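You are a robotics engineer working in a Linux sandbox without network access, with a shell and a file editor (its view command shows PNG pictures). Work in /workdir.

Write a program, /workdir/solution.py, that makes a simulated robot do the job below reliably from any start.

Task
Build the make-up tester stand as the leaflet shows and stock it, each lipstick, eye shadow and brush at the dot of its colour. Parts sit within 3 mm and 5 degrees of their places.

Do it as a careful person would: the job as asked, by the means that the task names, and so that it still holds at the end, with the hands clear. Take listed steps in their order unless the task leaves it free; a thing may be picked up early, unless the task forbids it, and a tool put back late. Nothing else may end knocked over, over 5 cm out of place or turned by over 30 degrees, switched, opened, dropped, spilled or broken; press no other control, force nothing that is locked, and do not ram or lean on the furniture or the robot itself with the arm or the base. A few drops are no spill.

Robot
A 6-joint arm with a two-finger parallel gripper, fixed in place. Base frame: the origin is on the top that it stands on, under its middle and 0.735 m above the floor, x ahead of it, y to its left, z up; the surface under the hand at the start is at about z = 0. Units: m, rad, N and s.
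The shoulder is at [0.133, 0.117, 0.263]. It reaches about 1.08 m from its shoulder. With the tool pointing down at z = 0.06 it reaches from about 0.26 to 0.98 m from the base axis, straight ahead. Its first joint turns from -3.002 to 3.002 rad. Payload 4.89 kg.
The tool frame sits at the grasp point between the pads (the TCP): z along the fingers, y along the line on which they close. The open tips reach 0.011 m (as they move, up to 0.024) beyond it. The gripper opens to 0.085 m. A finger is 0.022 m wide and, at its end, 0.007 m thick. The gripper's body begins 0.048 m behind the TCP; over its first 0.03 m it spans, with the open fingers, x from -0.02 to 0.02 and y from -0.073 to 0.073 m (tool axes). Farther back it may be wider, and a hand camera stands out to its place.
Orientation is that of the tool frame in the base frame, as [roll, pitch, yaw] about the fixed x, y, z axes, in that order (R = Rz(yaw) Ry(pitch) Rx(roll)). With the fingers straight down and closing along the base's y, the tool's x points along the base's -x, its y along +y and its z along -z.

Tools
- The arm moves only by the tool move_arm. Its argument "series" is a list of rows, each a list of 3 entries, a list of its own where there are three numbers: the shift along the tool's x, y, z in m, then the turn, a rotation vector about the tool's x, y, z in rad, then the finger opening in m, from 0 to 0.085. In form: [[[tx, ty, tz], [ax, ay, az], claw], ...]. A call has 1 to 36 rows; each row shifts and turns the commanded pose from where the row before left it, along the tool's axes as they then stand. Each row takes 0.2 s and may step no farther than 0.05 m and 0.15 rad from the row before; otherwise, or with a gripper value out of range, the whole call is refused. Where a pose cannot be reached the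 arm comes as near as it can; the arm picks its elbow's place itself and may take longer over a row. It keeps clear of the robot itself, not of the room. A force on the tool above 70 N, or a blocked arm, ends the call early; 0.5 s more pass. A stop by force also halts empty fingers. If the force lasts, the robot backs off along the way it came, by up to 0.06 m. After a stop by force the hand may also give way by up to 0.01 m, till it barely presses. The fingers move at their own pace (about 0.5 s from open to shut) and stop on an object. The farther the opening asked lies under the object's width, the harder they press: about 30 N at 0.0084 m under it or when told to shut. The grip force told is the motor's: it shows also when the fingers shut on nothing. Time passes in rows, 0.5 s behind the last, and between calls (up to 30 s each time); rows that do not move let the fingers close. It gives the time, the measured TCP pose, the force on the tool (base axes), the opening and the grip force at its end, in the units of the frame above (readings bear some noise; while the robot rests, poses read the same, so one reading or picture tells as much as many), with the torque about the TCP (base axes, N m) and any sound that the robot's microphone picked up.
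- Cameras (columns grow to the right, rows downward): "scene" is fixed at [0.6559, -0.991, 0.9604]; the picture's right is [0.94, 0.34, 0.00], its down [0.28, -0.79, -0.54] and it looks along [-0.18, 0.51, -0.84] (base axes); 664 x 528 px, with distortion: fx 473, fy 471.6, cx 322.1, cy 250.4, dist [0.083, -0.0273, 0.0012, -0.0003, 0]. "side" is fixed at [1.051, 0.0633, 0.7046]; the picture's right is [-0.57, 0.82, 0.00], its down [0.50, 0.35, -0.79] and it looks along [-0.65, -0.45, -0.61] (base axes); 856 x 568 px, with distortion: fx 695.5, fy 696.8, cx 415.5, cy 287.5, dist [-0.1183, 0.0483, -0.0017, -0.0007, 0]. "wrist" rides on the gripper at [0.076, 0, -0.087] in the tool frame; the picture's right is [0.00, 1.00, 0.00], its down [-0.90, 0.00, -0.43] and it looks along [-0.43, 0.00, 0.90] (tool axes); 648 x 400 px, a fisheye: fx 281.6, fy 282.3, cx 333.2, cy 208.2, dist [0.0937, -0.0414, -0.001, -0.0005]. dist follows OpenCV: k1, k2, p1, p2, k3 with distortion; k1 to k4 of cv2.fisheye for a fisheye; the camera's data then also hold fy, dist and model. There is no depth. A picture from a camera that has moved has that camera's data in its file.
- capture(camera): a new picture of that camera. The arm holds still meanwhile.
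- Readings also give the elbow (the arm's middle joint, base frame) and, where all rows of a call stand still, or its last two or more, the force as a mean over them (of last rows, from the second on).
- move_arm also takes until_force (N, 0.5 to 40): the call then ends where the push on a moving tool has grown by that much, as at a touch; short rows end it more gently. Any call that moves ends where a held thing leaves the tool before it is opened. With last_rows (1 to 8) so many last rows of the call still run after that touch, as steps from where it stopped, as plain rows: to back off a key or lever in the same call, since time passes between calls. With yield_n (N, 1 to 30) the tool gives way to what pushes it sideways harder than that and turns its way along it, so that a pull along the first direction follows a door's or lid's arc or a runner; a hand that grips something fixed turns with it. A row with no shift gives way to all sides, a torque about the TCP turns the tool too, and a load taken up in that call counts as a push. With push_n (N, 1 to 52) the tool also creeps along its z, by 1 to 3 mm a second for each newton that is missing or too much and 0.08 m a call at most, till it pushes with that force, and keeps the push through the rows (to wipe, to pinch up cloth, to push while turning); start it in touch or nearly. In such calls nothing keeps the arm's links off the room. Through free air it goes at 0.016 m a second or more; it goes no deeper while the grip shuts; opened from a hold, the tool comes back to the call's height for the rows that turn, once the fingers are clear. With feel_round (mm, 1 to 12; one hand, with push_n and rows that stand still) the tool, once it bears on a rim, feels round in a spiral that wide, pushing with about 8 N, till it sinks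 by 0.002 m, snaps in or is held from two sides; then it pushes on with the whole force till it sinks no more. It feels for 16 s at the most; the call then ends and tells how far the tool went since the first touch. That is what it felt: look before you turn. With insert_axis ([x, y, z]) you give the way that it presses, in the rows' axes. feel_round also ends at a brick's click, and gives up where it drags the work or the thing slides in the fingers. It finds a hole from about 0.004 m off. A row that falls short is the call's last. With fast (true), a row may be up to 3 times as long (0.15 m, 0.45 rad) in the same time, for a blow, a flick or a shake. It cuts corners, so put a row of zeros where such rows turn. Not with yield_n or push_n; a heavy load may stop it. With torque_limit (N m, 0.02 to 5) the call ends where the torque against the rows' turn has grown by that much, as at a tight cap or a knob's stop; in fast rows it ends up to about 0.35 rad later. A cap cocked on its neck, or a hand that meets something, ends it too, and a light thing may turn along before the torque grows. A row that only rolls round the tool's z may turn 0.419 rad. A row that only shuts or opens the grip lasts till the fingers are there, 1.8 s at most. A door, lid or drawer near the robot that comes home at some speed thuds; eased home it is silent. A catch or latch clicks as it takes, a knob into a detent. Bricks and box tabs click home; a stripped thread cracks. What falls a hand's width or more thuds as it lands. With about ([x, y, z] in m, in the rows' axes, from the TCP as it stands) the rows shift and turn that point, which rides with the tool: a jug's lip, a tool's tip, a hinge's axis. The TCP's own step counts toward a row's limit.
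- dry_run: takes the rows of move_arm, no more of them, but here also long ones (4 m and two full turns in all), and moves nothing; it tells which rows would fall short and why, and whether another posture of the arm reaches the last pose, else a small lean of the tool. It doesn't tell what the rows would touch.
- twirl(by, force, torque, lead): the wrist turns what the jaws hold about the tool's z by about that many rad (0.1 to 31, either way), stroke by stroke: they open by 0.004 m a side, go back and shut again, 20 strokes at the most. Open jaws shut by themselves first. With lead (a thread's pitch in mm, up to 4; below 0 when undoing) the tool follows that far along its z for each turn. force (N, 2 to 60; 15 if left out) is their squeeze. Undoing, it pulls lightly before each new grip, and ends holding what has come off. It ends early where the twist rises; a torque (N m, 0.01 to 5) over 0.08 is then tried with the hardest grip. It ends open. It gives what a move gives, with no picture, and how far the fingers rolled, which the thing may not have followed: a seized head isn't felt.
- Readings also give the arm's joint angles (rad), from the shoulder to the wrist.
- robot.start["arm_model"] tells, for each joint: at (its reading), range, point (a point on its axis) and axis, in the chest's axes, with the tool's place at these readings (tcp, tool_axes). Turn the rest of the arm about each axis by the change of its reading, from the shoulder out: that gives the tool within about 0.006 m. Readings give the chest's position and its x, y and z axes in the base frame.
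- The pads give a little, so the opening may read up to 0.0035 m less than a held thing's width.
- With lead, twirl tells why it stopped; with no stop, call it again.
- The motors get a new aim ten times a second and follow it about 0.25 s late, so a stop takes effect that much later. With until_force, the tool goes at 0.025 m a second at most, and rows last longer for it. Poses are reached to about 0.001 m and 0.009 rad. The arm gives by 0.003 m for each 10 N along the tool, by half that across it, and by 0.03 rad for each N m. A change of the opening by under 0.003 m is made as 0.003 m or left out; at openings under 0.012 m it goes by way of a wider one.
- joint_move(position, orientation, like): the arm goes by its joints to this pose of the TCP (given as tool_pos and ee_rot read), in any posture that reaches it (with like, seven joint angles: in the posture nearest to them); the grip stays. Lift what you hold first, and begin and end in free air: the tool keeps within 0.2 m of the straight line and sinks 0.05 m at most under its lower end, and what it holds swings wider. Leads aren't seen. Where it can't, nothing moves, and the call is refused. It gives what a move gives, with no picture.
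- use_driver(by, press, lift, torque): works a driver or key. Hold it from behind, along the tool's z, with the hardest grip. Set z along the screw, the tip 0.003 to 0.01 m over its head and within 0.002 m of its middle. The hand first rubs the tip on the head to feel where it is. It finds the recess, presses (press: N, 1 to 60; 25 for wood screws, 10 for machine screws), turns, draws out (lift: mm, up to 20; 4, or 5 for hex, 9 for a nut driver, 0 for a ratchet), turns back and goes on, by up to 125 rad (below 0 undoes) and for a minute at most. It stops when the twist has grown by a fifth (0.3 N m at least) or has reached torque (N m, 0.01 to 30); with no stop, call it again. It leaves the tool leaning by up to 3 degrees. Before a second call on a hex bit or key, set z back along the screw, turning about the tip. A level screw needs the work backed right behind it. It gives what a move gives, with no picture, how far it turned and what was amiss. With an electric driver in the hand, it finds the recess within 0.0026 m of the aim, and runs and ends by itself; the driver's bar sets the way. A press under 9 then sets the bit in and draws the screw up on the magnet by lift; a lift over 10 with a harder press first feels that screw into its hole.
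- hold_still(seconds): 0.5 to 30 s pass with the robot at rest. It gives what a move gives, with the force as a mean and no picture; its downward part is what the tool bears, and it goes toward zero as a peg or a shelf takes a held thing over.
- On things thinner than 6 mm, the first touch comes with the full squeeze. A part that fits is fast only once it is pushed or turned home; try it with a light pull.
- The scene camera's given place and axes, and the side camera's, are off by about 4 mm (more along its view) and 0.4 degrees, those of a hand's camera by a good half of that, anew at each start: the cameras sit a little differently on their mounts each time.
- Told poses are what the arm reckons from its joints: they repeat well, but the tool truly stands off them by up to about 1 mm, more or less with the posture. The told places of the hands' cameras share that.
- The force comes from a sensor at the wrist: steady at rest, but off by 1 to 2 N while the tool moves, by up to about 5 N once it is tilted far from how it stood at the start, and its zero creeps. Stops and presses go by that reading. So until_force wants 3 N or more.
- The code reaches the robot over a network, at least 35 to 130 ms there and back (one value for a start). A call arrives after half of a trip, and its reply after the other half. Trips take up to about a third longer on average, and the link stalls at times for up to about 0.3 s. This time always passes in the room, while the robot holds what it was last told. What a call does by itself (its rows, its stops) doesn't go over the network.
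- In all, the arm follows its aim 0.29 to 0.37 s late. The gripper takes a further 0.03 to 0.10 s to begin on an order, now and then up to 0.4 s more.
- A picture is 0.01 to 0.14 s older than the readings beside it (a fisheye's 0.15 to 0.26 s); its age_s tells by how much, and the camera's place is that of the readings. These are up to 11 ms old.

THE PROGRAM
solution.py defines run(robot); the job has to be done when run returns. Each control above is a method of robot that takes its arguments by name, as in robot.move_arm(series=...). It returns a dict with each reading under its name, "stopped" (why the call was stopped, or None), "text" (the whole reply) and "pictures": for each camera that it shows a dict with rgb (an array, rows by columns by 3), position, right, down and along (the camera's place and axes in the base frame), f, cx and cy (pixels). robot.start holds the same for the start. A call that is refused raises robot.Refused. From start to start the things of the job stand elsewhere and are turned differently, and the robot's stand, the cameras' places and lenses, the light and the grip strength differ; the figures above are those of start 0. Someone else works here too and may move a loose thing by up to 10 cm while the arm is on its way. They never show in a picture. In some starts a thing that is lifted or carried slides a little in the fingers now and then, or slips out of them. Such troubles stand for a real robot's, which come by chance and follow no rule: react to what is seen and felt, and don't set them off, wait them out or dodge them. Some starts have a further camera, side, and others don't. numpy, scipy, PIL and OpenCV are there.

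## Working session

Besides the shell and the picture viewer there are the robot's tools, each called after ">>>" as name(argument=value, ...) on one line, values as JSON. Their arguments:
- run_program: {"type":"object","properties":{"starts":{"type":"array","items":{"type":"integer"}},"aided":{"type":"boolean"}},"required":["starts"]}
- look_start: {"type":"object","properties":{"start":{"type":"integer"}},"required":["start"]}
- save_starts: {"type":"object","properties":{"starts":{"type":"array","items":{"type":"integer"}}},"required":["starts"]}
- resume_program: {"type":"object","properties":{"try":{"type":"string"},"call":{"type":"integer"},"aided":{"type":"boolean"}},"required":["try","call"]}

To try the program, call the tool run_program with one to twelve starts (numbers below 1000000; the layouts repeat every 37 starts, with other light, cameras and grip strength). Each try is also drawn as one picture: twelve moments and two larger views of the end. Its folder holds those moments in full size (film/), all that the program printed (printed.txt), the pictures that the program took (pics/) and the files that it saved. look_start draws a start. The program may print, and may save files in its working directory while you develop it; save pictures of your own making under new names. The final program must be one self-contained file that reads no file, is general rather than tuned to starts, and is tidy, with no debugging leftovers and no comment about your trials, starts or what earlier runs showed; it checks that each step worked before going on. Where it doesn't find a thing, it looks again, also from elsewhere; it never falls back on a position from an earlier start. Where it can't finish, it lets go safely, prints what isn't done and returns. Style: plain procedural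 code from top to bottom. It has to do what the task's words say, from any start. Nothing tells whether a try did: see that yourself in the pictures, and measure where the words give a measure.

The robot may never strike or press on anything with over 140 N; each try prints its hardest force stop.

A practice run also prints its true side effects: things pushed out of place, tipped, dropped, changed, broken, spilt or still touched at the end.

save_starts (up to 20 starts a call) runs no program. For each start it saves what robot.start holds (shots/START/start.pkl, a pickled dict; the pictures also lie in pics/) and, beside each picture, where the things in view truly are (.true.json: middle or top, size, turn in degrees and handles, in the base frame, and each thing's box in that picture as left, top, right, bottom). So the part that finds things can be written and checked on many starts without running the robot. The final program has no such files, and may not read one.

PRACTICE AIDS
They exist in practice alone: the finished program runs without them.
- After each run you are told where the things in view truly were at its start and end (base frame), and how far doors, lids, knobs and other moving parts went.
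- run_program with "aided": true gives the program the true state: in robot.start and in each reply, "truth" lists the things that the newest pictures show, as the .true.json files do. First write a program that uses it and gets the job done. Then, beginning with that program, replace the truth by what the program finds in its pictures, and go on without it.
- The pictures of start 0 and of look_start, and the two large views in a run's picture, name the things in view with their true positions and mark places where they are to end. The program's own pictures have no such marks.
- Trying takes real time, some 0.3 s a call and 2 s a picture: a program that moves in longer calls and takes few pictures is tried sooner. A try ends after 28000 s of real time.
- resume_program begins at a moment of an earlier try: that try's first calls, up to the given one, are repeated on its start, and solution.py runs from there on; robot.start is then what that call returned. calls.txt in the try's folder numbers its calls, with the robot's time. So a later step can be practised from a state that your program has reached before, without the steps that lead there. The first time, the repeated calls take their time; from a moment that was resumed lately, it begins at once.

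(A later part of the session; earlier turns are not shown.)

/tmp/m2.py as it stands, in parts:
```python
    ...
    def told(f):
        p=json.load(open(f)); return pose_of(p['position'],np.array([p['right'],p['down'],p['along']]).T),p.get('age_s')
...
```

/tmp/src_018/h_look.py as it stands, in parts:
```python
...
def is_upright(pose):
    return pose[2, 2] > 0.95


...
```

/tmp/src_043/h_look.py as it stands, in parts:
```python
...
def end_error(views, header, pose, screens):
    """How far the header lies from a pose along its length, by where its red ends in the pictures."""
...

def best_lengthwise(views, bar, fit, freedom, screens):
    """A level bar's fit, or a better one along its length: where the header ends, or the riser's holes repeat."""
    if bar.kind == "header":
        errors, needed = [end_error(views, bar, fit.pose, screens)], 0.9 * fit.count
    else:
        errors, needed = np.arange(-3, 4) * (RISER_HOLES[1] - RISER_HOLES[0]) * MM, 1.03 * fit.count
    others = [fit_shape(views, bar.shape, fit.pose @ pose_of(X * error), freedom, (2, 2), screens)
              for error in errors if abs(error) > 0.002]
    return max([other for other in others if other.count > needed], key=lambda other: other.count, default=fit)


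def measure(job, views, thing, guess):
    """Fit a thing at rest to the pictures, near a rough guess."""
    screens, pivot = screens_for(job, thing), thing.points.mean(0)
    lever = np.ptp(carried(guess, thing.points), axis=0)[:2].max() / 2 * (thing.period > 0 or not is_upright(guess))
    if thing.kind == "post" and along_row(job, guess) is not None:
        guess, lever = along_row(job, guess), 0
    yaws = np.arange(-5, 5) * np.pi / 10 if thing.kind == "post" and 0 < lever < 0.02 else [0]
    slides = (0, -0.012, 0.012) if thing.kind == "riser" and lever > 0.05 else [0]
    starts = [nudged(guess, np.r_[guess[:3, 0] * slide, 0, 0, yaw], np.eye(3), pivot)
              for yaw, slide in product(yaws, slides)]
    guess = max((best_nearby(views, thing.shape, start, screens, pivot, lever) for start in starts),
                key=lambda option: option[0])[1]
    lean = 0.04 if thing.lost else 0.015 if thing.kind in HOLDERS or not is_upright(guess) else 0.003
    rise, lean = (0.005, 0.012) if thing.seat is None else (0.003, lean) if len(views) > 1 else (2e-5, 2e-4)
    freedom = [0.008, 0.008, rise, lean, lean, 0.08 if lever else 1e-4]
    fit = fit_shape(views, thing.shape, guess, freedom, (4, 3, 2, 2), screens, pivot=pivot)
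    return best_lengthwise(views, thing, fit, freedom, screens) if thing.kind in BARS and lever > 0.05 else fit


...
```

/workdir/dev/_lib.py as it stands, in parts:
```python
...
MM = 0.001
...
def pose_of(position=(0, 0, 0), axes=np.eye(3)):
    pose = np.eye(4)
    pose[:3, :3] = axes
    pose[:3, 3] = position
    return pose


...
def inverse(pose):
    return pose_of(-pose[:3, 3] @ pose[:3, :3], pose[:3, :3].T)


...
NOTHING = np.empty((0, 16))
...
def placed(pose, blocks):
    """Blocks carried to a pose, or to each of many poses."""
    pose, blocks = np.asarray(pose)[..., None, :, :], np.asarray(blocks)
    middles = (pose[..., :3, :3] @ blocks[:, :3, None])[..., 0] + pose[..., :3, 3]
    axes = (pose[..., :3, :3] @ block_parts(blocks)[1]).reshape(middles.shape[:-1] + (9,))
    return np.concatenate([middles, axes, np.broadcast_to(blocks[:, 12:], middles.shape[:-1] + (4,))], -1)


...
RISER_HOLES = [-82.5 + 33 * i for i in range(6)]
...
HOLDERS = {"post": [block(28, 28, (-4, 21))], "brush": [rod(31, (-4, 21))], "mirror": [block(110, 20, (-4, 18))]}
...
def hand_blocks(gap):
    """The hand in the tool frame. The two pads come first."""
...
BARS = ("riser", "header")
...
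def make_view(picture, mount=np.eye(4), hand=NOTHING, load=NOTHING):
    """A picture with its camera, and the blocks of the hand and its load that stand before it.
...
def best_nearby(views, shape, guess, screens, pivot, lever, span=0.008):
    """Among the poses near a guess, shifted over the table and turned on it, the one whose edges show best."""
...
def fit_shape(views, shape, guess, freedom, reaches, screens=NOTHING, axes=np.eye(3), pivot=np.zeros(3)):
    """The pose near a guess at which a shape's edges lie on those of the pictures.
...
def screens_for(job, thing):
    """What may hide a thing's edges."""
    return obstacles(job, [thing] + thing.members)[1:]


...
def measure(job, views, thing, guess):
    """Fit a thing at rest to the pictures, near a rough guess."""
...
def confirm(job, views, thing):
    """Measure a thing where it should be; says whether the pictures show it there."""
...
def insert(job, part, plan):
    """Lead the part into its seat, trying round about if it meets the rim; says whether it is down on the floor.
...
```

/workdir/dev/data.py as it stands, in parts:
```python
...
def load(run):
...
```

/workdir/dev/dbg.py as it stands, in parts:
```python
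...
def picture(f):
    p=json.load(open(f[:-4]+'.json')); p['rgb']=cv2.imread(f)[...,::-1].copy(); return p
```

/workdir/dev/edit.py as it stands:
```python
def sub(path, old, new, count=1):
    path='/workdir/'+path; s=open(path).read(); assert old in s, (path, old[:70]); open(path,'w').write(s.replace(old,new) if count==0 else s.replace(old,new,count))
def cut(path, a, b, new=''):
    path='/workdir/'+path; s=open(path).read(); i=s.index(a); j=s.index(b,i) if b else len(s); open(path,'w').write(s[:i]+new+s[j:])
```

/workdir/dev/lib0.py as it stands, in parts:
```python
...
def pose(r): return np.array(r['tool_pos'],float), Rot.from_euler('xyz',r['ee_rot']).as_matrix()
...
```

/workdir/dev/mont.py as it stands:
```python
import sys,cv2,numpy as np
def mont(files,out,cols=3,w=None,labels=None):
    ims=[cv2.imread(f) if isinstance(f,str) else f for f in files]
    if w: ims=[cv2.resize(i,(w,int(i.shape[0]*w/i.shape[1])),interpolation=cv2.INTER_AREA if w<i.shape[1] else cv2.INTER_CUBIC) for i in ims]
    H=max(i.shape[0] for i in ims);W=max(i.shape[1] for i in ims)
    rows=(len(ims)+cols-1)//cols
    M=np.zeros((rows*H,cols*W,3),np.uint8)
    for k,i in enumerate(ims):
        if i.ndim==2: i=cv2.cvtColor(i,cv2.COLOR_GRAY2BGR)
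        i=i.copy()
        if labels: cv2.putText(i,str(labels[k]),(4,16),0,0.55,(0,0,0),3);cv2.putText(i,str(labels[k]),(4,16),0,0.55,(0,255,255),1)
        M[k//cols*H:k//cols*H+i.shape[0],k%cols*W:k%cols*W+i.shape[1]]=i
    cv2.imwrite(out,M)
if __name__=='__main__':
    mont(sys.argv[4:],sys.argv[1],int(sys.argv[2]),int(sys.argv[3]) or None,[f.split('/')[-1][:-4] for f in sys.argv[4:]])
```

```bash
cd /workdir && awk '/===== mirror/{f=1} /===== header/{f=0} f' runs/044_start139/notes.txt | cut -c1-200; grep -h "mirror" runs/044_start139/notes.txt | head -20 | cut -c1-200; cat runs/043_start139/pics/379_wrist.json; echo; cat dev/hooks.py; cd dev; python3 mont.py ../v/a.png 3 648 ../runs/043_start139/pics/{371,373,375,377,379,391,397,472,512}_wrist.png
```

```text
 641.1 ===== mirror
 648.4 confirm mirror [0.026, -0.2646, 0.0] 0.3 0.6491 0.4507
 653.1 confirm mirror [-0.3113, 0.3711, 0.0003] 0.3 0.7374 0.7374
 653.1 confirm mirror [0.3926, -0.2831, 0.2668] 0.3 0.7059 0.5605
 653.1 plan mirror 1.323 15.0 [-5.2782, 0.0, 105.6985] 0.018 at [226.7914, -186.3211, 2.8021] [0.0114, -0.0103]
 660.1 grip None [-0.4877, 0.2617, -0.4432] 0.0041 24.6 [0.8, -0.9, 0.4]
 662.4 lifted 0.0041 -1.6
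 674.2 host base [-0.1664, -0.5375, -0.0479] [-0.0001, -0.0002, 0.0582] 0.9908 0.4722
 674.2 host left post [-0.2071, 0.1469, 0.0069] [-0.3091, -0.1753, 0.0474] 0.7586 0.4532
 674.2 host right post [0.0468, 0.1259, -0.0011] [-0.1362, 0.1085, -0.0205] 0.612 0.3466
 683.7 touch 4 True [0.6877, -0.4984, -0.5909] [-0.6, -0.1, 1.5] [-0.02, -0.09, 0.02]
 690.5 host base [-0.1559, 0.7848, -0.02] [-0.0001, -0.0002, -0.0584] 1.0 0.3542
 690.5 host left post [-0.0899, 0.0405, 0.0072] [0.1364, 0.2165, -0.1919] 0.8867 0.5045
 690.5 host right post [0.0671, -0.0349, -0.0055] [-0.0213, -0.156, 0.3282] 0.8465 0.3965
 690.5 sits? mirror [-0.1109, -0.2599, -0.9794] 0.3535 0.3 0.749 0.3773
  88.2 sight mirror [0.6499, 0.1153, 0.0546] 1.0 0.4704 0.3 0.1322 0.1211
  88.2 sight mirror [0.6447, 0.1201, 0.0552] 1.0 0.4687 0.3 0.1941 0.179
  88.2 sight mirror [0.6317, 0.1401, 0.0548] 1.0 0.4668 0.3 0.093 0.0857
  88.2 sight mirror [0.6742, 0.1692, 0.0539] 1.0 0.4631 0.3 0.3049 0.2974
  88.2 sight mirror [0.6621, 0.1027, 0.0551] 1.0 0.4625 0.3 0.1733 0.1551
  88.2 sight mirror [0.6834, 0.16, 0.0539] 1.0 0.4615 0.3 0.2724 0.2646
  88.2 sight mirror [0.6641, 0.1795, 0.0542] 1.0 0.4608 0.3 0.2586 0.2431
  88.2 sight mirror [0.6747, 0.1681, 0.0531] 1.0 0.4591 0.3 0.3012 0.2952
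  88.2 sight mirror [0.6701, 0.095, 0.0552] 1.0 0.4532 0.3 0.166 0.146
  88.2 sight mirror [0.6515, 0.1915, 0.0534] 1.0 0.4447 0.3 0.2588 0.2376
  88.2 sight mirror [0.6782, 0.0865, 0.0556] 1.0 0.4374 0.3 0.1662 0.1448
  88.2 sight mirror [0.6866, 0.159, 0.054] 1.0 0.4256 0.3 0.1947 0.1895
  88.2 sight mirror [0.6354, 0.149, 0.0553] 1.0 0.4248 0.3 0.1494 0.1377
  88.2 sight mirror [0.6002, 0.0815, 0.0539] 1.0 0.4247 0.3 0.1973 0.1691
  88.2 sight mirror [0.6794, 0.0851, 0.0541] 1.0 0.416 0.3 0.1567 0.1358
  88.2 sight mirror [0.6426, 0.2005, 0.0538] 1.0 0.413 0.3 0.2102 0.1822
  88.2 sight mirror [0.685, 0.0793, 0.0541] 1.0 0.3978 0.3 0.163 0.1361
  88.2 sight mirror [0.5889, 0.087, 0.054] 1.0 0.3882 0.3 0.1781 0.1582
  88.2 sight mirror [0.6028, 0.0796, 0.0544] 1.0 0.3867 0.3 0.1591 0.137
  88.2 sight mirror [0.7079, 0.0741, 0.0547] 1.0 0.3842 0.3 0.1578 0.1229
{"position": [0.2693, -0.1621, 0.2503], "right": [0.6287, -0.7764, -0.0441], "down": [-0.7586, -0.6248, 0.1849], "along": [-0.1711, -0.0828, -0.9818], "f": 281.6, "cx": 333.2, "cy": 208.2, "fy": 282.3, "dist": [0.0937, -0.0414, -0.001, -0.0005], "model": "fisheye", "age_s": 0.166}


import pickle, time as _time
LOG = []
def _r(x):
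    if isinstance(x, np.ndarray): return np.round(x, 4).tolist()
    if isinstance(x, (float, np.floating)): return round(float(x), 4)
    return x
JOB = [None]
NOTES = open('notes.txt', 'w')
def note(*a):
    print(f"{JOB[0].reading['t']:6.1f}" if JOB[0] else '', *[_r(x) for x in a], file=NOTES, flush=True)
_snapshot, _start_job, _move = snapshot, start_job, move
def snapshot(job):
    v = _snapshot(job); import sys
    LOG.append(dict(tag=sys._getframe(1).f_code.co_name + '<' + sys._getframe(2).f_code.co_name, hand=job.hand, gap=job.reading["finger_gap"], place=v.told[:3, 3], held=v.load, drift=TRUTH[1] and np.round(np.array(apart(job.hand, hand_pose(TRUTH[1]))) * (1000, 57.3), 2), t=job.reading['t'], load=job.load and job.load.name, hold=job.hold,
                    poses={t.name: t.pose for t in job.things}, done=[t.name for t in job.parts if t.done], holders={t.name: t.holder for t in job.parts}))
    v.number = len(LOG) - 1; LOG[-1]['truth'] = T = TRUTH[0]
    if T and job.load is not None:
        t = [x for x in (T.values() if isinstance(T, dict) else T) if isinstance(x, dict) and x.get('name') in (job.load.name, 'lipstick ' + job.load.name)] or ([T[n] for n in (job.load.name, 'lipstick ' + job.load.name) if n in T] if isinstance(T, dict) else [])
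        if t: note('TRUE-hold', (np.array(t[0]['centre']) - carried(job.hand @ job.hold, (job.load.points.min(0) + job.load.points.max(0)) / 2)) * 1000 @ np.array([unit(np.cross(job.hand[:3, 1], Z)), job.hand[:3, 1], Z]).T, {k: v for k, v in t[0].items() if k in ('tilt', 'lean', 'up', 'tilt_deg')})
    return v
TRUTH = [None, None]
class Spy:
    def __init__(s, r): s.r = r
    def __getattr__(s, k): return getattr(s.r, k)
    def capture(s, **k):
        x = s.r.capture(**k); TRUTH[0] = x.get('truth'); TRUTH[1] = x if 'tool_pos' in x else None; return x
def start_job(robot):
    robot = Spy(robot)
    JOB[0] = _start_job(robot); return JOB[0]
def move(job, poses=(), *a, **k):
    stop = _move(job, poses, *a, **k)
    if stop and 'until_force' not in k and 'push_n' not in k: note('STOPPED', stop)
    elif len(poses) and not stop and 'push_n' not in k and apart(job.hand, poses[-1])[0] > 0.003: note('SHORT', apart(job.hand, poses[-1]), job.reading['joint angles'], job.reading['text'][:200].replace('\n', ' '))
    return stop
def save():
    job = JOB[0]
    pickle.dump(dict(log=LOG, mount=job.mount, poses={t.name: t.pose for t in job.things}), open('log.pkl', 'wb'))
```

View /workdir/v/a.png

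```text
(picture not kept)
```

```bash
cd /workdir/dev && cat > t17.py <<'E'
from data import *
job,D,V=load('044_start139')
m=[p for p in job.parts if p.kind=='mirror'][0]
e=[e for e in D['log'] if e['load']=='mirror'][0]; i0=D['log'].index(e)
prev=D['log'][i0-1]
for t in job.things:
    t.pose=t.last=prev['poses'][t.name]; t.done=t.name in prev['done']
for p in job.parts: p.holder=prev['holders'][p.name]
ref=confirm(job,[V[i0-2],V[i0-1]],m); REF=m.pose.copy(); print(REF[:3,3])
def view(n,gap):
    p=picture(f'/workdir/runs/043_start139/pics/{n}_wrist.png'); v=make_view(p); hand=v.told@inverse(job.camera)
    return make_view(p,job.mount,placed(hand,hand_blocks(gap)[:-3]),NOTHING),hand
W={n:view(n,g) for n,g in [(371,.05),(373,.018),(375,.05),(377,.018),(379,.018),(489,.05),(491,.018),(493,.05),(495,.05),(497,.018),(499,.05),(501,.05),(503,.018),(506,.05),(508,.05),(510,.05),(512,.018)]}
print('044 hand',(inverse(REF)@prev['hand'])[:3,3]*1000)
for n in W: print(n,'hand',np.round((inverse(REF)@W[n][1])[:3,3]*1000,1))
for vs in ([371],[373],[371,373],[375],[377],[375,377],[379],[375,379],[489],[491],[489,491],[510,512]):
    r=[]
    for dx in (0,-.004,.004,-.01,.01):
        f=measure(job,[W[n][0] for n in vs],m,REF@pose_of(X*dx)); r.append('%5.1f/%4.1f (%.2f %3.0f)'%((inverse(REF)@f.pose)[0,3]*1000,(inverse(REF)@f.pose)[2,3]*1000,f.share,f.count))
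    print(vs,*r)
E
python3 t17.py
```

```text
Traceback (most recent call last):
  File "/workdir/dev/t17.py", line 4, in <module>
    e=[e for e in D['log'] if e['load']=='mirror'][0]; i0=D['log'].index(e)
                                                          ~~~~~~~~~~~~~~^^^
ValueError: The truth value of an array with more than one element is ambiguous. Use a.any() or a.all()
```

```bash
cd /workdir/dev && sed -i "s/^e=\[e for e in D\['log'\].*/i0=[i for i,e in enumerate(D['log']) if e['load']=='mirror'][0]/" t17.py && python3 t17.py
```

```text
[ 0.22867239 -0.18779018  0.00319041]
044 hand [-15.01962048  -0.32990324 144.16052338]
371 hand [-90.8 -93.6 151.8]
373 hand [-12.5  -2.  144.5]
375 hand [-76.6 -93.5 151.7]
377 hand [-23.6  -0.2 144.2]
379 hand [ -1.9  -1.5 144.2]
489 hand [ -2.6 -96.9 179.2]
491 hand [-64.4  -4.2 144.4]
493 hand [  9.2 -97.1 179.1]
495 hand [  2.1 -92.1 182.2]
497 hand [-64.7  -4.7 143.9]
499 hand [ 10.8 -96.6 179.2]
501 hand [ -0.  -95.7 178.3]
503 hand [-64.9  -5.  145.2]
506 hand [  7.8 -96.6 179. ]
508 hand [ -0.4 -92.5 181.4]
510 hand [ -1.8 -93.3 182.5]
512 hand [-64.8  -6.2 144.9]
[371]  -1.0/-0.0 (0.69  84)  -1.0/-0.0 (0.69  84)  -1.0/ 0.0 (0.71  86)  -1.0/-0.0 (0.69  84)  -1.0/ 0.0 (0.69  84)
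[373]  -1.4/ 0.0 (0.63  58)  -9.1/ 0.0 (0.60  50)  14.4/-0.0 (0.66  61) -11.6/ 0.0 (0.60  48)  14.4/-0.0 (0.50  46)
[371, 373]  -2.7/-1.4 (0.68 146)  -2.7/-1.4 (0.69 148)  -1.7/-1.4 (0.72 157)  -1.7/-1.3 (0.72 155)  -1.6/-1.4 (0.71 154)
[375]  -1.1/-0.0 (0.66  90)  -0.7/-0.0 (0.57  78)  -0.9/ 0.0 (0.63  86)  -1.2/-0.0 (0.65  89)  -1.1/ 0.0 (0.66  90)
[377]  -2.8/ 0.0 (0.67  62)  -4.1/-0.0 (0.67  62)  11.2/-0.0 (0.59  54)  -4.1/-0.0 (0.68  63)   9.3/ 0.0 (0.62  57)
[375, 377]  -1.8/-1.1 (0.67 155)  -1.9/-1.1 (0.68 158)  -1.4/-1.2 (0.62 142)  -2.0/-0.6 (0.64 147)  -1.6/-1.5 (0.71 162)
[379]  -1.6/ 0.0 (0.72  58)  -1.6/-0.0 (0.72  58)  -1.6/ 0.0 (0.71  57)  -5.9/-0.0 (0.64  50)  11.0/-0.0 (0.63  58)
[375, 379]  -1.6/-1.9 (0.77 170)  -1.3/-1.1 (0.63 138)  -1.2/-1.1 (0.65 141)  -1.3/-1.1 (0.64 139)  -1.6/-1.8 (0.78 171)
[489]  -2.6/-0.0 (0.19  26)  -2.0/-0.1 (0.21  29)   1.8/-0.0 (0.21  27) -21.3/ 0.0 (0.36  53)  15.2/-0.0 (0.28  45)
[491]  -8.9/ 0.0 (0.56  78) -15.1/ 0.0 (0.41  61)   3.9/-0.0 (0.39  52) -15.1/ 0.0 (0.41  61)   3.9/ 0.0 (0.38  51)
[489, 491]  -2.1/-0.4 (0.40 115)  -8.7/-0.1 (0.36 104)   4.9/-0.3 (0.38 104) -19.6/-0.2 (0.39 116)   4.9/-0.3 (0.38 104)
[510, 512]  -2.5/ 0.6 (0.26  81)  -2.5/ 0.3 (0.26  82)   5.2/-0.3 (0.28  84) -10.0/-0.9 (0.40 116)   2.2/-0.2 (0.28  78)
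```

```bash
cd /workdir/dev && cat >> t17.py <<'E'
print('chain')
for dx in (.009,.011,.013,.015):
    f=measure(job,[W[379][0]],m,REF@pose_of(X*dx)); g=measure(job,[W[375][0],W[379][0]],m,f.pose)
    print(dx,*['%5.1f (%.2f %3.0f)'%((inverse(REF)@h.pose)[0,3]*1000,h.share,h.count) for h in (f,g)])
print('scan')
for vs in ([371],[375,379],[489],[493],[510],[489,491],[510,512]):
    r=[]
    for dx in np.arange(-28,17,4)*MM:
        f=fit_shape([W[n][0] for n in vs],m.shape,REF@pose_of(X*dx),[.008,.008,.003,.015,.015,.08],(4,3,2,2),screens_for(job,m),pivot=m.points.mean(0)); r.append('%5.1f:%3.0f'%((inverse(REF)@f.pose)[0,3]*1000,f.count))
    print(vs,*r)
E
python3 t17.py | sed -n '/chain/,$p'; cd ..; for f in $(ls runs/03[3-9]*/notes.txt runs/044*/notes.txt); do awk -v n=$f '/===== mirror/{f=1} /===== header/{f=0} f&&/confirm mirror/{c++} f&&/touch/{t++} END{if(c) printf "%s:%d/%d ", substr(n,6,12), c, t}' $f; done; cd dev; python3 mont.py ../v/a.png 3 648 ../runs/043_start139/pics/{479,489,491,495,510,512}_wrist.png
```

```text
chain
0.009  10.9 (0.63  58)  10.7 (0.53 115)
0.011  10.9 (0.63  58)  10.7 (0.53 115)
0.013  11.0 (0.63  58)  10.7 (0.53 115)
0.015  11.0 (0.63  58)  10.7 (0.53 115)
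scan
[371] -28.5: 59 -23.7: 62 -18.9: 65 -13.4: 64 -10.3: 64  -8.8: 60  -1.7: 91  -1.2: 89   1.6: 79   8.6: 62  10.8: 57  14.4: 58
[375, 379] -27.7: 88 -22.5:105 -19.2:106 -15.6:110 -11.9:110  -7.4:112  -2.3:129  -0.8:143   4.2:123   8.1:116   9.0:127  17.4:122
[489] -26.8: 35 -26.7: 33 -22.8: 25 -17.6: 23 -12.8: 22  -7.8: 22  -3.7: 30   0.3: 21   3.3: 21   7.6: 22  12.1: 47  15.4: 45
[493] -26.2: 34 -24.6: 38 -19.7: 32 -17.3: 42 -13.3: 49  -7.6: 29  -3.4: 27   0.9: 27   5.5: 33   7.5: 28  12.6: 42  15.5: 42
[510] -31.8: 31 -25.5: 28 -21.4: 28 -18.0: 27 -12.7: 24 -10.3: 27  -3.4: 27  -2.2: 24   3.5: 17   7.7: 41  11.8: 46  15.6: 40
[489, 491] -29.2: 89 -23.5: 99 -20.5: 88 -17.1: 90 -11.5: 72  -8.9: 69  -3.8: 82   0.4: 76   1.7: 84   8.3: 85  12.8:107  15.7:103
[510, 512] -27.7: 62 -23.2: 66 -21.6: 54 -17.2: 71 -11.4: 54  -8.0: 60  -3.5: 62  -0.3: 73   4.2: 85   8.4: 78  12.2:100  17.0: 89
037_start121:3/1 037_start369:3/1 037_start528:3/1 037_start530:3/1 037_start544:3/1 037_start554:3/1 037_start560:3/1 037_start569:3/1 037_start572:3/1 037_start573:3/2 037_start585:3/2 037_start586:3/1 039_start125:3/1 039_start131:3/1 039_start132:3/1 044_start139:3/1 044_start148:3/1 
```

View /workdir/v/a.png

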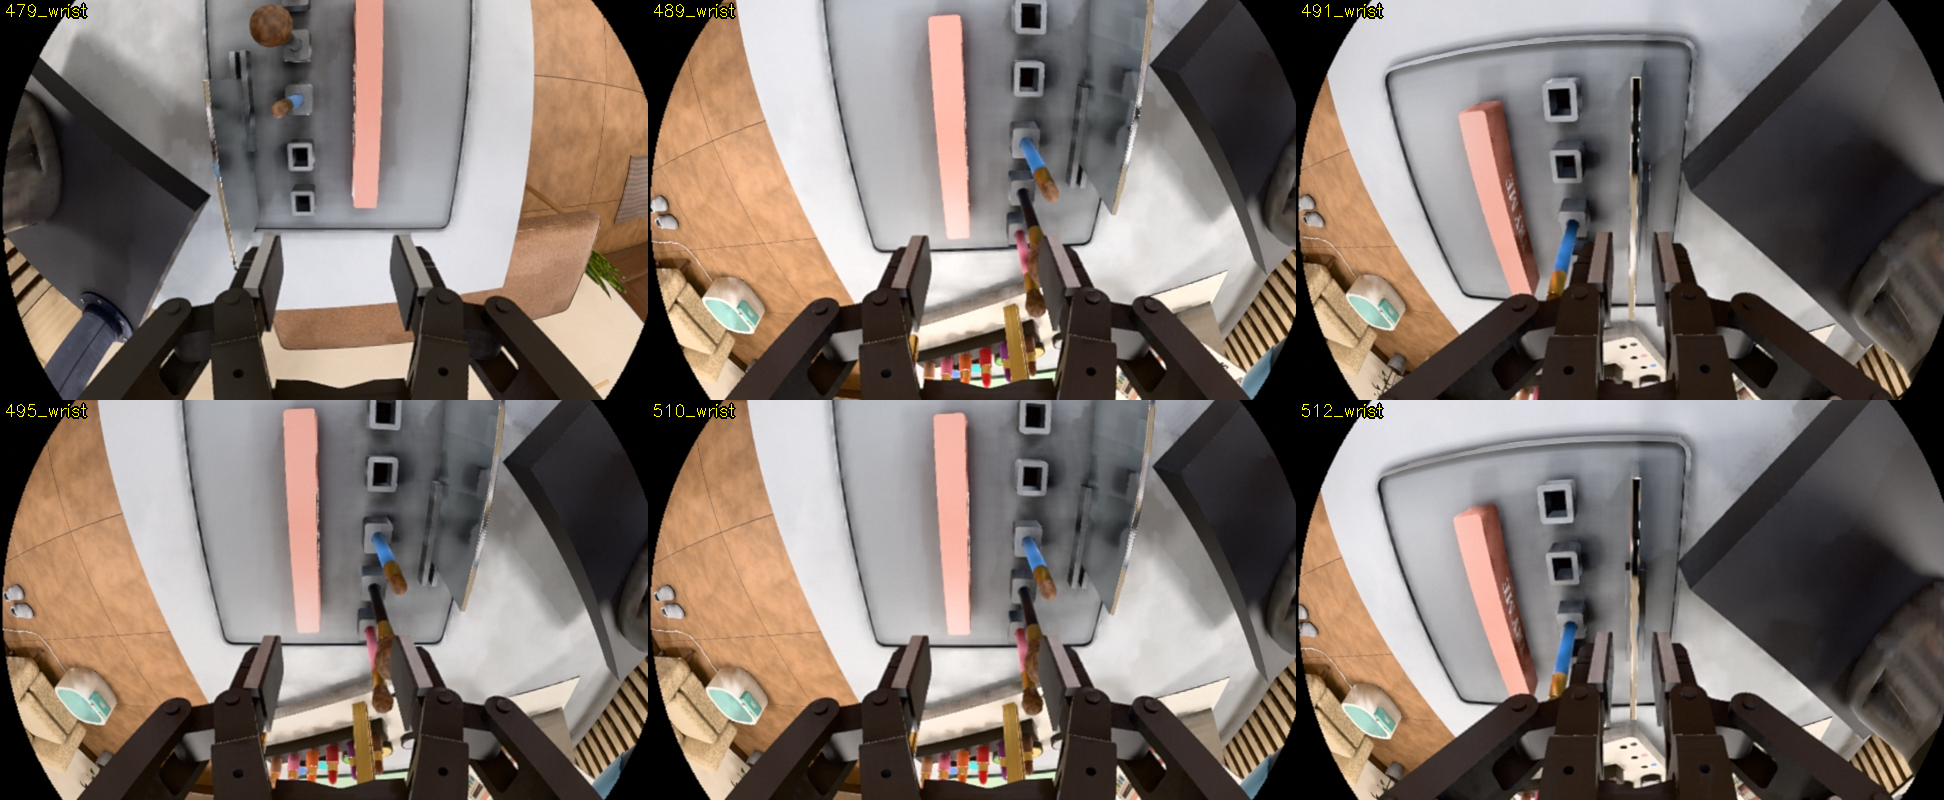

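```bash
cd /workdir && cat > dev/t18.py <<'E'
from data import *
import sys
runs=[r.split('/')[-2] for r in sorted(glob.glob('/workdir/runs/0[34]*/log.pkl')) if len(glob.glob(r[:-7]+'pics/*_wrist.png'))>50]
runs=runs[int(sys.argv[1])::2]; bad=n=0
for run in runs:
    try: job,D,V=load(run)
    except AssertionError: continue
    m=[p for p in job.parts if p.kind=='mirror'][0]
    I=[i for i,e in enumerate(D['log']) if e['load']=='mirror']
    if not I: continue
    i0=I[0]; prev=D['log'][i0-1]
    if 'holders' not in prev: continue
    for t in job.things: t.pose=t.last=prev['poses'][t.name]; t.done=t.name in prev['done']
    for p in job.parts: p.holder=prev['holders'][p.name]
    REF=D['log'][i0]['poses']['mirror']; side=max(i for i in range(i0) if D['log'][i]['tag'].startswith(('side_view','view_from')))
    r=[];t0=time.time()
    for dx in (0,-.005,.005,-.011,.011,-.016,.016):
        a=measure(job,[V[side]],m,REF@pose_of(X*dx)); b=measure(job,[V[i0-1]],m,a.pose); c=measure(job,[V[side],V[i0-1]],m,b.pose)
        x=[(inverse(REF)@f.pose)[0,3]*1000 for f in (a,b,c)]; n+=1; bad+=abs(x[2])>2
        r.append('%5.1f%5.1f%5.1f|'%tuple(x))
    print(run,*r,'%.1fs'%(time.time()-t0),flush=True)
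print('bad',bad,'of',n)
E
cd dev; (python3 t18.py 0 > /tmp/o0 & python3 t18.py 1 > /tmp/o1; wait); cat /tmp/o0 /tmp/o1
python3 - <<'E'
import sys; sys.path.insert(0,'/workdir/dev')
from edit import *
cut('src/h_look.py','def best_lengthwise','def measure(job',
'''def best_lengthwise(views, thing, fit, freedom, screens):
    """A long thing's fit, or a better one along its length: where it ends, or where the riser's holes repeat."""
    if thing.kind == "header":
        errors, needed = [end_error(views, thing, fit.pose, screens)], 0.9 * fit.count
    elif thing.kind == "mirror":
        errors, needed = np.arange(-6, 7) * 0.003 * (fit.share > 0.3), 1.08 * fit.count
    else:
        errors, needed = np.arange(-3, 4) * (RISER_HOLES[1] - RISER_HOLES[0]) * MM, 1.03 * fit.count
    others = [fit_shape(views, thing.shape, fit.pose @ pose_of(X * error), freedom, (2, 2), screens)
              for error in errors if abs(error) > 0.002]
    return max([other for other in others if other.count > needed], key=lambda other: other.count, default=fit)


''')
sub('src/h_look.py','''    """Fit a thing at rest to the pictures, near a rough guess."""
''','''    """Fit a thing at rest to the pictures, near a rough guess.

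    Seen edge-on, the mirror does not show where it is along its length, so that stays as guessed.
    """
''')
sub('src/h_look.py','''    guess = max((best_nearby(views, thing.shape, start, screens, pivot, lever) for start in starts),
                key=lambda option: option[0])[1]
    lean = 0.04 if thing.lost else 0.015 if thing.kind in HOLDERS or not is_upright(guess) else 0.003
''','''    rough = max((best_nearby(views, thing.shape, start, screens, pivot, lever) for start in starts),
                key=lambda option: option[0])[1]
    lean = 0.04 if thing.lost else 0.015 if thing.kind in HOLDERS or not is_upright(rough) else 0.003
''')
sub('src/h_look.py','''    fit = fit_shape(views, thing.shape, guess, freedom, (4, 3, 2, 2), screens, pivot=pivot)
    return best_lengthwise(views, thing, fit, freedom, screens) if thing.kind in BARS and lever > 0.05 else fit
''','''    fit = fit_shape(views, thing.shape, rough, freedom, (4, 3, 2, 2), screens, pivot=pivot)
    if thing.kind == "mirror" and all(abs((inverse(fit.pose) @ view.pose)[1, 3]) < 0.025 for view in views):
        fit.pose = fit.pose @ pose_of(X * (inverse(fit.pose) @ guess)[0, 3])
    elif thing.kind in (*BARS, "mirror") and lever > 0.05:
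        fit = best_lengthwise(views, thing, fit, freedom, screens)
    return fit
''')
E
echo NEW; (python3 t18.py 0 > /tmp/n0 & python3 t18.py 1 > /tmp/n1; wait); cat /tmp/n0 /tmp/n1; python3 t17.py | sed -n '19,/scan/p'
```

```text
031_start343  -0.1  0.0  0.2|  -0.1  0.0  0.3|  -0.1  0.0  0.2|  -0.1  6.8  0.9|  -0.0  0.0  0.3| -28.2-30.5-30.4|   2.6  7.1  1.9| 0.6s
037_start121  -2.9 -0.0 -0.1|  -3.0 -0.0 -0.1|  -3.0 -0.0 -0.1|  -2.8 -0.1  0.4|  12.1 10.6  0.4|  -2.8 -0.1  0.7|  12.0 10.6  0.4| 0.6s
037_start528  -0.2  0.3  0.1|  -0.2  0.3  0.1|  -0.2  0.2  0.1|  -0.1  0.3  0.1|  -0.2  0.2  0.1|  -6.8  0.5  0.2|  12.5  9.2  0.1| 0.6s
037_start544  -0.0 -1.8 -0.0|   0.0 -1.8 -0.0|  -0.1 -1.8 -0.0| -11.8-13.4-10.2|   5.5 -1.7 -0.0| -11.9 -3.4 -0.0|  11.1 12.3  7.3| 0.5s
037_start560   0.0  0.0  0.0|   0.0  0.0  0.0|   0.0  0.0  0.0| -10.2  0.0  0.0|   6.4  0.0  0.0| -16.6 -8.5  0.3|  21.8 22.1 18.5| 0.5s
037_start572   0.1 -0.2  0.8|   0.1 -0.1  0.9|   0.1 -0.2  0.8|   0.1 -0.1  0.9|   0.1 -0.3  0.6|  -9.0 -0.0  0.9|  16.7 21.2 19.7| 0.5s
037_start585   0.1 -0.1  0.1|   0.1 -0.1  0.1|   0.1 -0.1  0.1|   0.1 -0.1  0.1|   0.1 -0.1  0.1|  -5.7 -0.1  0.1|  18.8 19.0 15.4| 0.5s
039_start125  -0.0 -3.8 -3.8|  -0.0 -3.8 -3.8|  -0.2 -3.8 -3.8|  -6.2 -3.8 -2.6|   0.0 -3.8 -3.8|  -6.2 -3.8 -2.6|  16.6 10.4 10.0| 0.5s
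039_start131   0.1 -7.2  0.8|   0.1 -7.2  0.8|   0.1 -7.2  0.8|   0.1 -7.2  0.8|   0.1 -7.3  0.8|  -8.6 -7.2  0.8|  14.0  7.0  0.8| 0.4s
044_start139  -0.0  0.0  0.1|  -0.0  0.0  0.1|  -0.0  0.0  0.1|  -0.0  0.0  0.1|  -0.0  0.0  0.1|  -7.0  0.0  0.1|  18.9 15.4 17.4| 0.5s
bad 14 of 70
031_start339   0.0 -8.8  0.1|   0.0 -0.3  0.1|  -0.1 -8.8  0.1|  -0.1 -8.8  0.1|  -0.1 -8.8  0.1| -13.5-15.8 -8.8|  26.9 37.4 27.4| 0.5s
031_start353   0.1 -0.1 -0.1|   0.6 -6.4  0.3|   0.6 -1.2 -0.1|   0.5 -1.2 -0.1|   0.6 -1.2 -0.1|  -7.6 -0.1 -0.1|  24.8 16.2  9.8| 0.5s
031_start399  -1.0  0.1  3.0|  -1.0  2.3  3.0|   0.7  2.3  3.0|  -1.0  2.3  3.0|   0.7  2.3  3.0| -24.5-16.1 -8.8|   3.2  2.2 -0.0| 0.6s
037_start369  -0.0  0.5  0.0|  -0.0  0.5  0.0|  -0.0  0.5  0.0|  -0.0  0.5  0.0|  -0.0  0.5  0.0|  -6.5 -3.3  0.1|  26.0 17.1 19.8| 0.6s
037_start530  -1.9  0.0 -1.1|  -0.2  0.0 -1.1|  -1.7  0.0 -1.1|  -1.9  0.0 -0.7|   1.4  0.0 -0.8|  -6.6  0.0 -0.6|   9.9  8.6 -0.7| 0.6s
037_start554   0.0 -1.0  0.1|   0.0 -1.0  0.1|  -0.0  4.5  0.1|   0.0 -1.0  0.1|  -0.0  4.5  0.1|  -6.2 -4.5  0.1|  18.3 18.5 18.6| 0.6s
037_start569   0.0 -0.0 -0.0|  -0.0 -0.0 -0.0|   0.0 -0.0 -0.0|  -3.4 -0.0 -0.0|   0.0 -0.0 -0.0|  -7.5 -1.4  0.2|  11.8  6.5  0.0| 0.5s
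037_start573   0.1 -0.0 -0.5|   0.1 -0.0 -0.5|   0.1 -0.1 -0.5|   0.1  0.0 -0.5|   0.1 -0.1 -0.5| -12.4-14.7 -8.3|  11.2 17.2 19.0| 0.6s
037_start586   0.5 -0.0  0.2|   0.5 -0.0  0.2|   0.6 -0.0  0.2|   0.5 -0.0  0.2|  12.0  3.4 -0.0| -16.6-10.5-15.8|  11.2  3.4 -0.0| 0.5s
039_start132  -0.0 -0.0 -0.2|  -0.0 -0.0 -0.2|  -0.0 -0.0 -0.2|   0.0 -0.0 -0.2|  -0.0 -0.0  0.5| -23.2-21.6-11.8|  14.3  5.0 -0.2| 0.5s
044_start148   0.1 -0.0 -0.3|   0.1 -0.0 -0.3|   0.1 -0.0  0.0|  -2.8 -0.1  0.0|   0.1 -0.0 -0.3|  -9.1-11.4 -0.5|  20.4 21.5 20.3| 0.5s
bad 16 of 77
NEW
031_start343  -0.1 -0.1  0.2|  -0.1 -0.1  0.2|  -0.1 -0.1  0.2|  -0.1 -0.1  0.3|  -0.0 -0.0  0.3| -10.9-10.9 -0.2|   0.0  0.0  0.2| 1.6s
037_start121  -2.9 -2.9  1.3|  -3.0 -3.0  1.3|  -3.0 -3.0 -0.1|   0.0  0.0  0.6|  -0.0 -0.0  0.4|   1.7  1.7 -0.9|  -0.1 -0.1  0.4| 1.7s
037_start528  -0.2 -0.2  0.1|  -0.2 -0.2  0.1|  -0.2 -0.2  0.1|  -0.1 -0.1  0.1|  -0.2 -0.2  0.1|  -6.8 -6.8  0.2|  12.5 12.5  0.1| 1.8s
037_start544  -0.0 -0.0 -0.0|   0.0  0.0 -0.0|  -0.1 -0.0 -0.0|  -0.0 -0.0 -0.0|  -0.1 -0.1 -0.0|  -0.0  0.0 -0.0|  -0.1 -0.0 -0.0| 1.7s
037_start560   0.0  0.0  0.0|   0.0  0.0  0.0|   0.0  0.0  0.0|   0.0  0.0  0.0|   0.0  0.0  0.0|   0.0  0.0  0.0|   3.2  3.2  0.0| 1.9s
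037_start572   0.1  0.1  0.9|   0.1  0.1  0.9|   0.1  0.1  0.9|   0.1  0.1  0.9|   0.1  0.1  0.9|  -9.0 -9.0  0.9|   0.1  0.1  0.9| 1.9s
037_start585   0.1  0.1  0.0|   0.1  0.1  0.0|   0.1  0.1  0.1|   0.1  0.1  0.1|   0.1  0.1  0.1|   0.1  0.1  0.1|   0.1  0.1  0.1| 1.9s
039_start125  -0.0 -0.0  0.0|  -0.0 -0.0  0.0|  -0.2 -0.2  0.0|  -6.2 -6.2-20.3|   0.0  0.0  0.0|  -6.2 -6.2-17.2|  -1.6 -1.7  0.0| 2.0s
039_start131   0.1  0.1  0.8|   0.1  0.1  0.8|   0.1  0.1  0.8|   0.1  0.1  0.8|   0.1  0.1  0.8|   0.1  0.1  0.8|  -0.0 -0.0  0.8| 1.9s
044_start139  -0.0 -0.0  0.1|  -0.0 -0.0  0.1|  -0.0 -0.0  0.1|  -0.0 -0.0  0.1|  -0.0 -0.0  0.1|  -0.1 -0.1  0.1|  -0.0 -0.0  0.1| 1.8s
bad 2 of 70
031_start339   0.0  0.0  0.1|   0.0 -0.0  0.1|  -0.1 -0.1  0.1|  -0.1 -0.1  0.1|  -0.1 -0.1  0.1| -13.5-13.2  0.1|  26.9 26.9 27.4| 1.6s
031_start353   0.1  0.1 -0.1|   0.6  0.6  0.2|   0.6  0.6 -0.1|   0.5  0.5 -0.1|   0.6  0.6 -0.1|   0.6  0.6 -0.1|   7.7  7.7 -0.1| 1.7s
031_start399  -1.0 -1.0 17.9|  -1.0 -1.0 18.1|  -2.4 -2.4 18.4|  -1.0 -0.9 18.0|  -2.5 -2.5 18.4| -24.5-24.4 -5.0|   3.2  3.2 18.1| 1.9s
037_start369  -0.0 -0.0  0.0|  -0.0 -0.0  0.0|  -0.0 -0.0  0.0|  -0.0 -0.0  0.0|  -0.0 -0.0  0.0|  -0.0 -0.0  0.0|   7.2  7.2  0.0| 1.8s
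037_start530  -1.9 -1.9 -0.1|  -0.2 -0.2 -1.1|  -1.7 -1.7 -0.7|  -1.9 -2.0 -1.1|  -2.0 -2.0 -0.7|  -2.5 -2.5 -1.1|  -2.0 -2.0 -0.1| 1.7s
037_start554   0.0  0.0  0.1|   0.0  0.0  0.1|  -0.0  0.0  0.1|   0.0  0.0  0.1|  -0.0  0.0  0.1|   0.0  0.0  0.1|   0.0  0.0  0.1| 1.8s
037_start569   0.0  0.0 -0.0|  -0.0 -0.0 -0.0|   0.0  0.0 -0.0|  -3.4 -3.4  0.2|   0.0  0.0 -0.0|  -0.0 -0.0 -0.0|   0.0  0.0 -0.0| 1.7s
037_start573   0.1  0.1 -0.5|   0.1  0.1 -0.5|   0.1  0.1 -0.5|   0.1  0.1 -0.5|   0.1  0.1 -0.5|   0.1  0.1 -0.5|   0.1  0.1 -0.5| 1.9s
037_start586   0.5  0.5 -0.1|   0.5  0.5 -0.0|   0.6  0.6 -0.1|   0.5  0.5 -0.1|   0.5  0.5 -0.1|   0.5  0.5 -0.1|   0.6  0.6 -0.1| 2.0s
039_start132  -0.0 -0.0 -0.2|  -0.0 -0.0 -0.2|  -0.0 -0.0 -0.2|   0.0  0.0 -0.2|  -0.0 -0.0  0.5|  -4.3 -4.3 -0.2|  -0.0 -0.0 -0.2| 2.0s
044_start148   0.1  0.1 -0.3|   0.1  0.1 -0.3|   0.1  0.1  0.0|  -2.8 -2.8  0.0|   0.1  0.1 -0.3|   0.1  0.1 -0.3|   0.1  0.1 -0.3| 1.8s
bad 8 of 77
512 hand [-64.8  -6.2 144.9]
[371]  -1.0/-0.0 (0.69  84)  -1.0/-0.0 (0.69  84)  -1.0/ 0.0 (0.71  86)  -1.0/-0.0 (0.69  84)  -1.0/ 0.0 (0.69  84)
[373]   0.0/ 0.0 (0.63  58)  -4.0/ 0.0 (0.60  50)   4.0/-0.0 (0.66  61) -10.0/ 0.0 (0.60  48)  10.0/-0.0 (0.50  46)
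[371, 373]  -2.7/-1.4 (0.68 146)  -2.7/-1.4 (0.69 148)  -1.7/-1.4 (0.72 157)  -1.7/-1.3 (0.72 155)  -1.6/-1.4 (0.71 154)
[375]  -1.1/-0.0 (0.66  90)  -0.7/-0.0 (0.57  78)  -0.9/ 0.0 (0.63  86)  -1.2/-0.0 (0.65  89)  -1.1/ 0.0 (0.66  90)
[377]   0.0/ 0.0 (0.67  62)  -4.0/-0.0 (0.67  62)   4.0/-0.0 (0.59  54) -10.0/-0.0 (0.68  63)  10.0/ 0.0 (0.62  57)
[375, 377]  -1.8/-1.1 (0.67 155)  -1.9/-1.1 (0.68 158)  -1.4/-1.2 (0.62 142)  -2.0/-0.6 (0.64 147)  -1.6/-1.5 (0.71 162)
[379]   0.0/ 0.0 (0.72  58)  -4.0/-0.0 (0.72  58)   4.0/ 0.0 (0.71  57) -10.0/-0.0 (0.64  50)  10.0/-0.0 (0.63  58)
[375, 379]  -1.6/-1.9 (0.77 170)  -1.3/-1.1 (0.63 138)  -1.2/-1.1 (0.65 141)  -1.3/-1.1 (0.64 139)  -1.6/-1.8 (0.78 171)
[489]  -2.6/-0.0 (0.19  26)  -2.0/-0.1 (0.21  29)   1.8/-0.0 (0.21  27) -33.5/ 0.0 (0.42  63)  15.2/-0.0 (0.28  45)
[491]  -0.0/ 0.0 (0.56  78)  -4.0/ 0.0 (0.41  61)   4.0/-0.0 (0.39  52) -10.0/ 0.0 (0.41  61)  10.0/ 0.0 (0.38  51)
[489, 491] -19.7/-0.5 (0.53 158) -17.4/ 0.1 (0.43 128)  -8.4/-0.3 (0.46 132) -33.1/-0.0 (0.43 130)  -8.4/-0.3 (0.46 133)
[510, 512]  -2.5/ 0.6 (0.26  81)  -2.5/ 0.3 (0.26  82)   5.2/-0.3 (0.28  84) -27.1/-1.0 (0.43 128)   2.2/-0.2 (0.28  78)
chain
0.009   9.0 (0.63  58)  -1.2 (0.64 140)
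0.011  11.0 (0.63  58)  -1.2 (0.69 149)
0.013  13.0 (0.63  58)  -1.2 (0.68 148)
0.015  15.0 (0.63  58)  -0.5 (0.69 149)
scan
```

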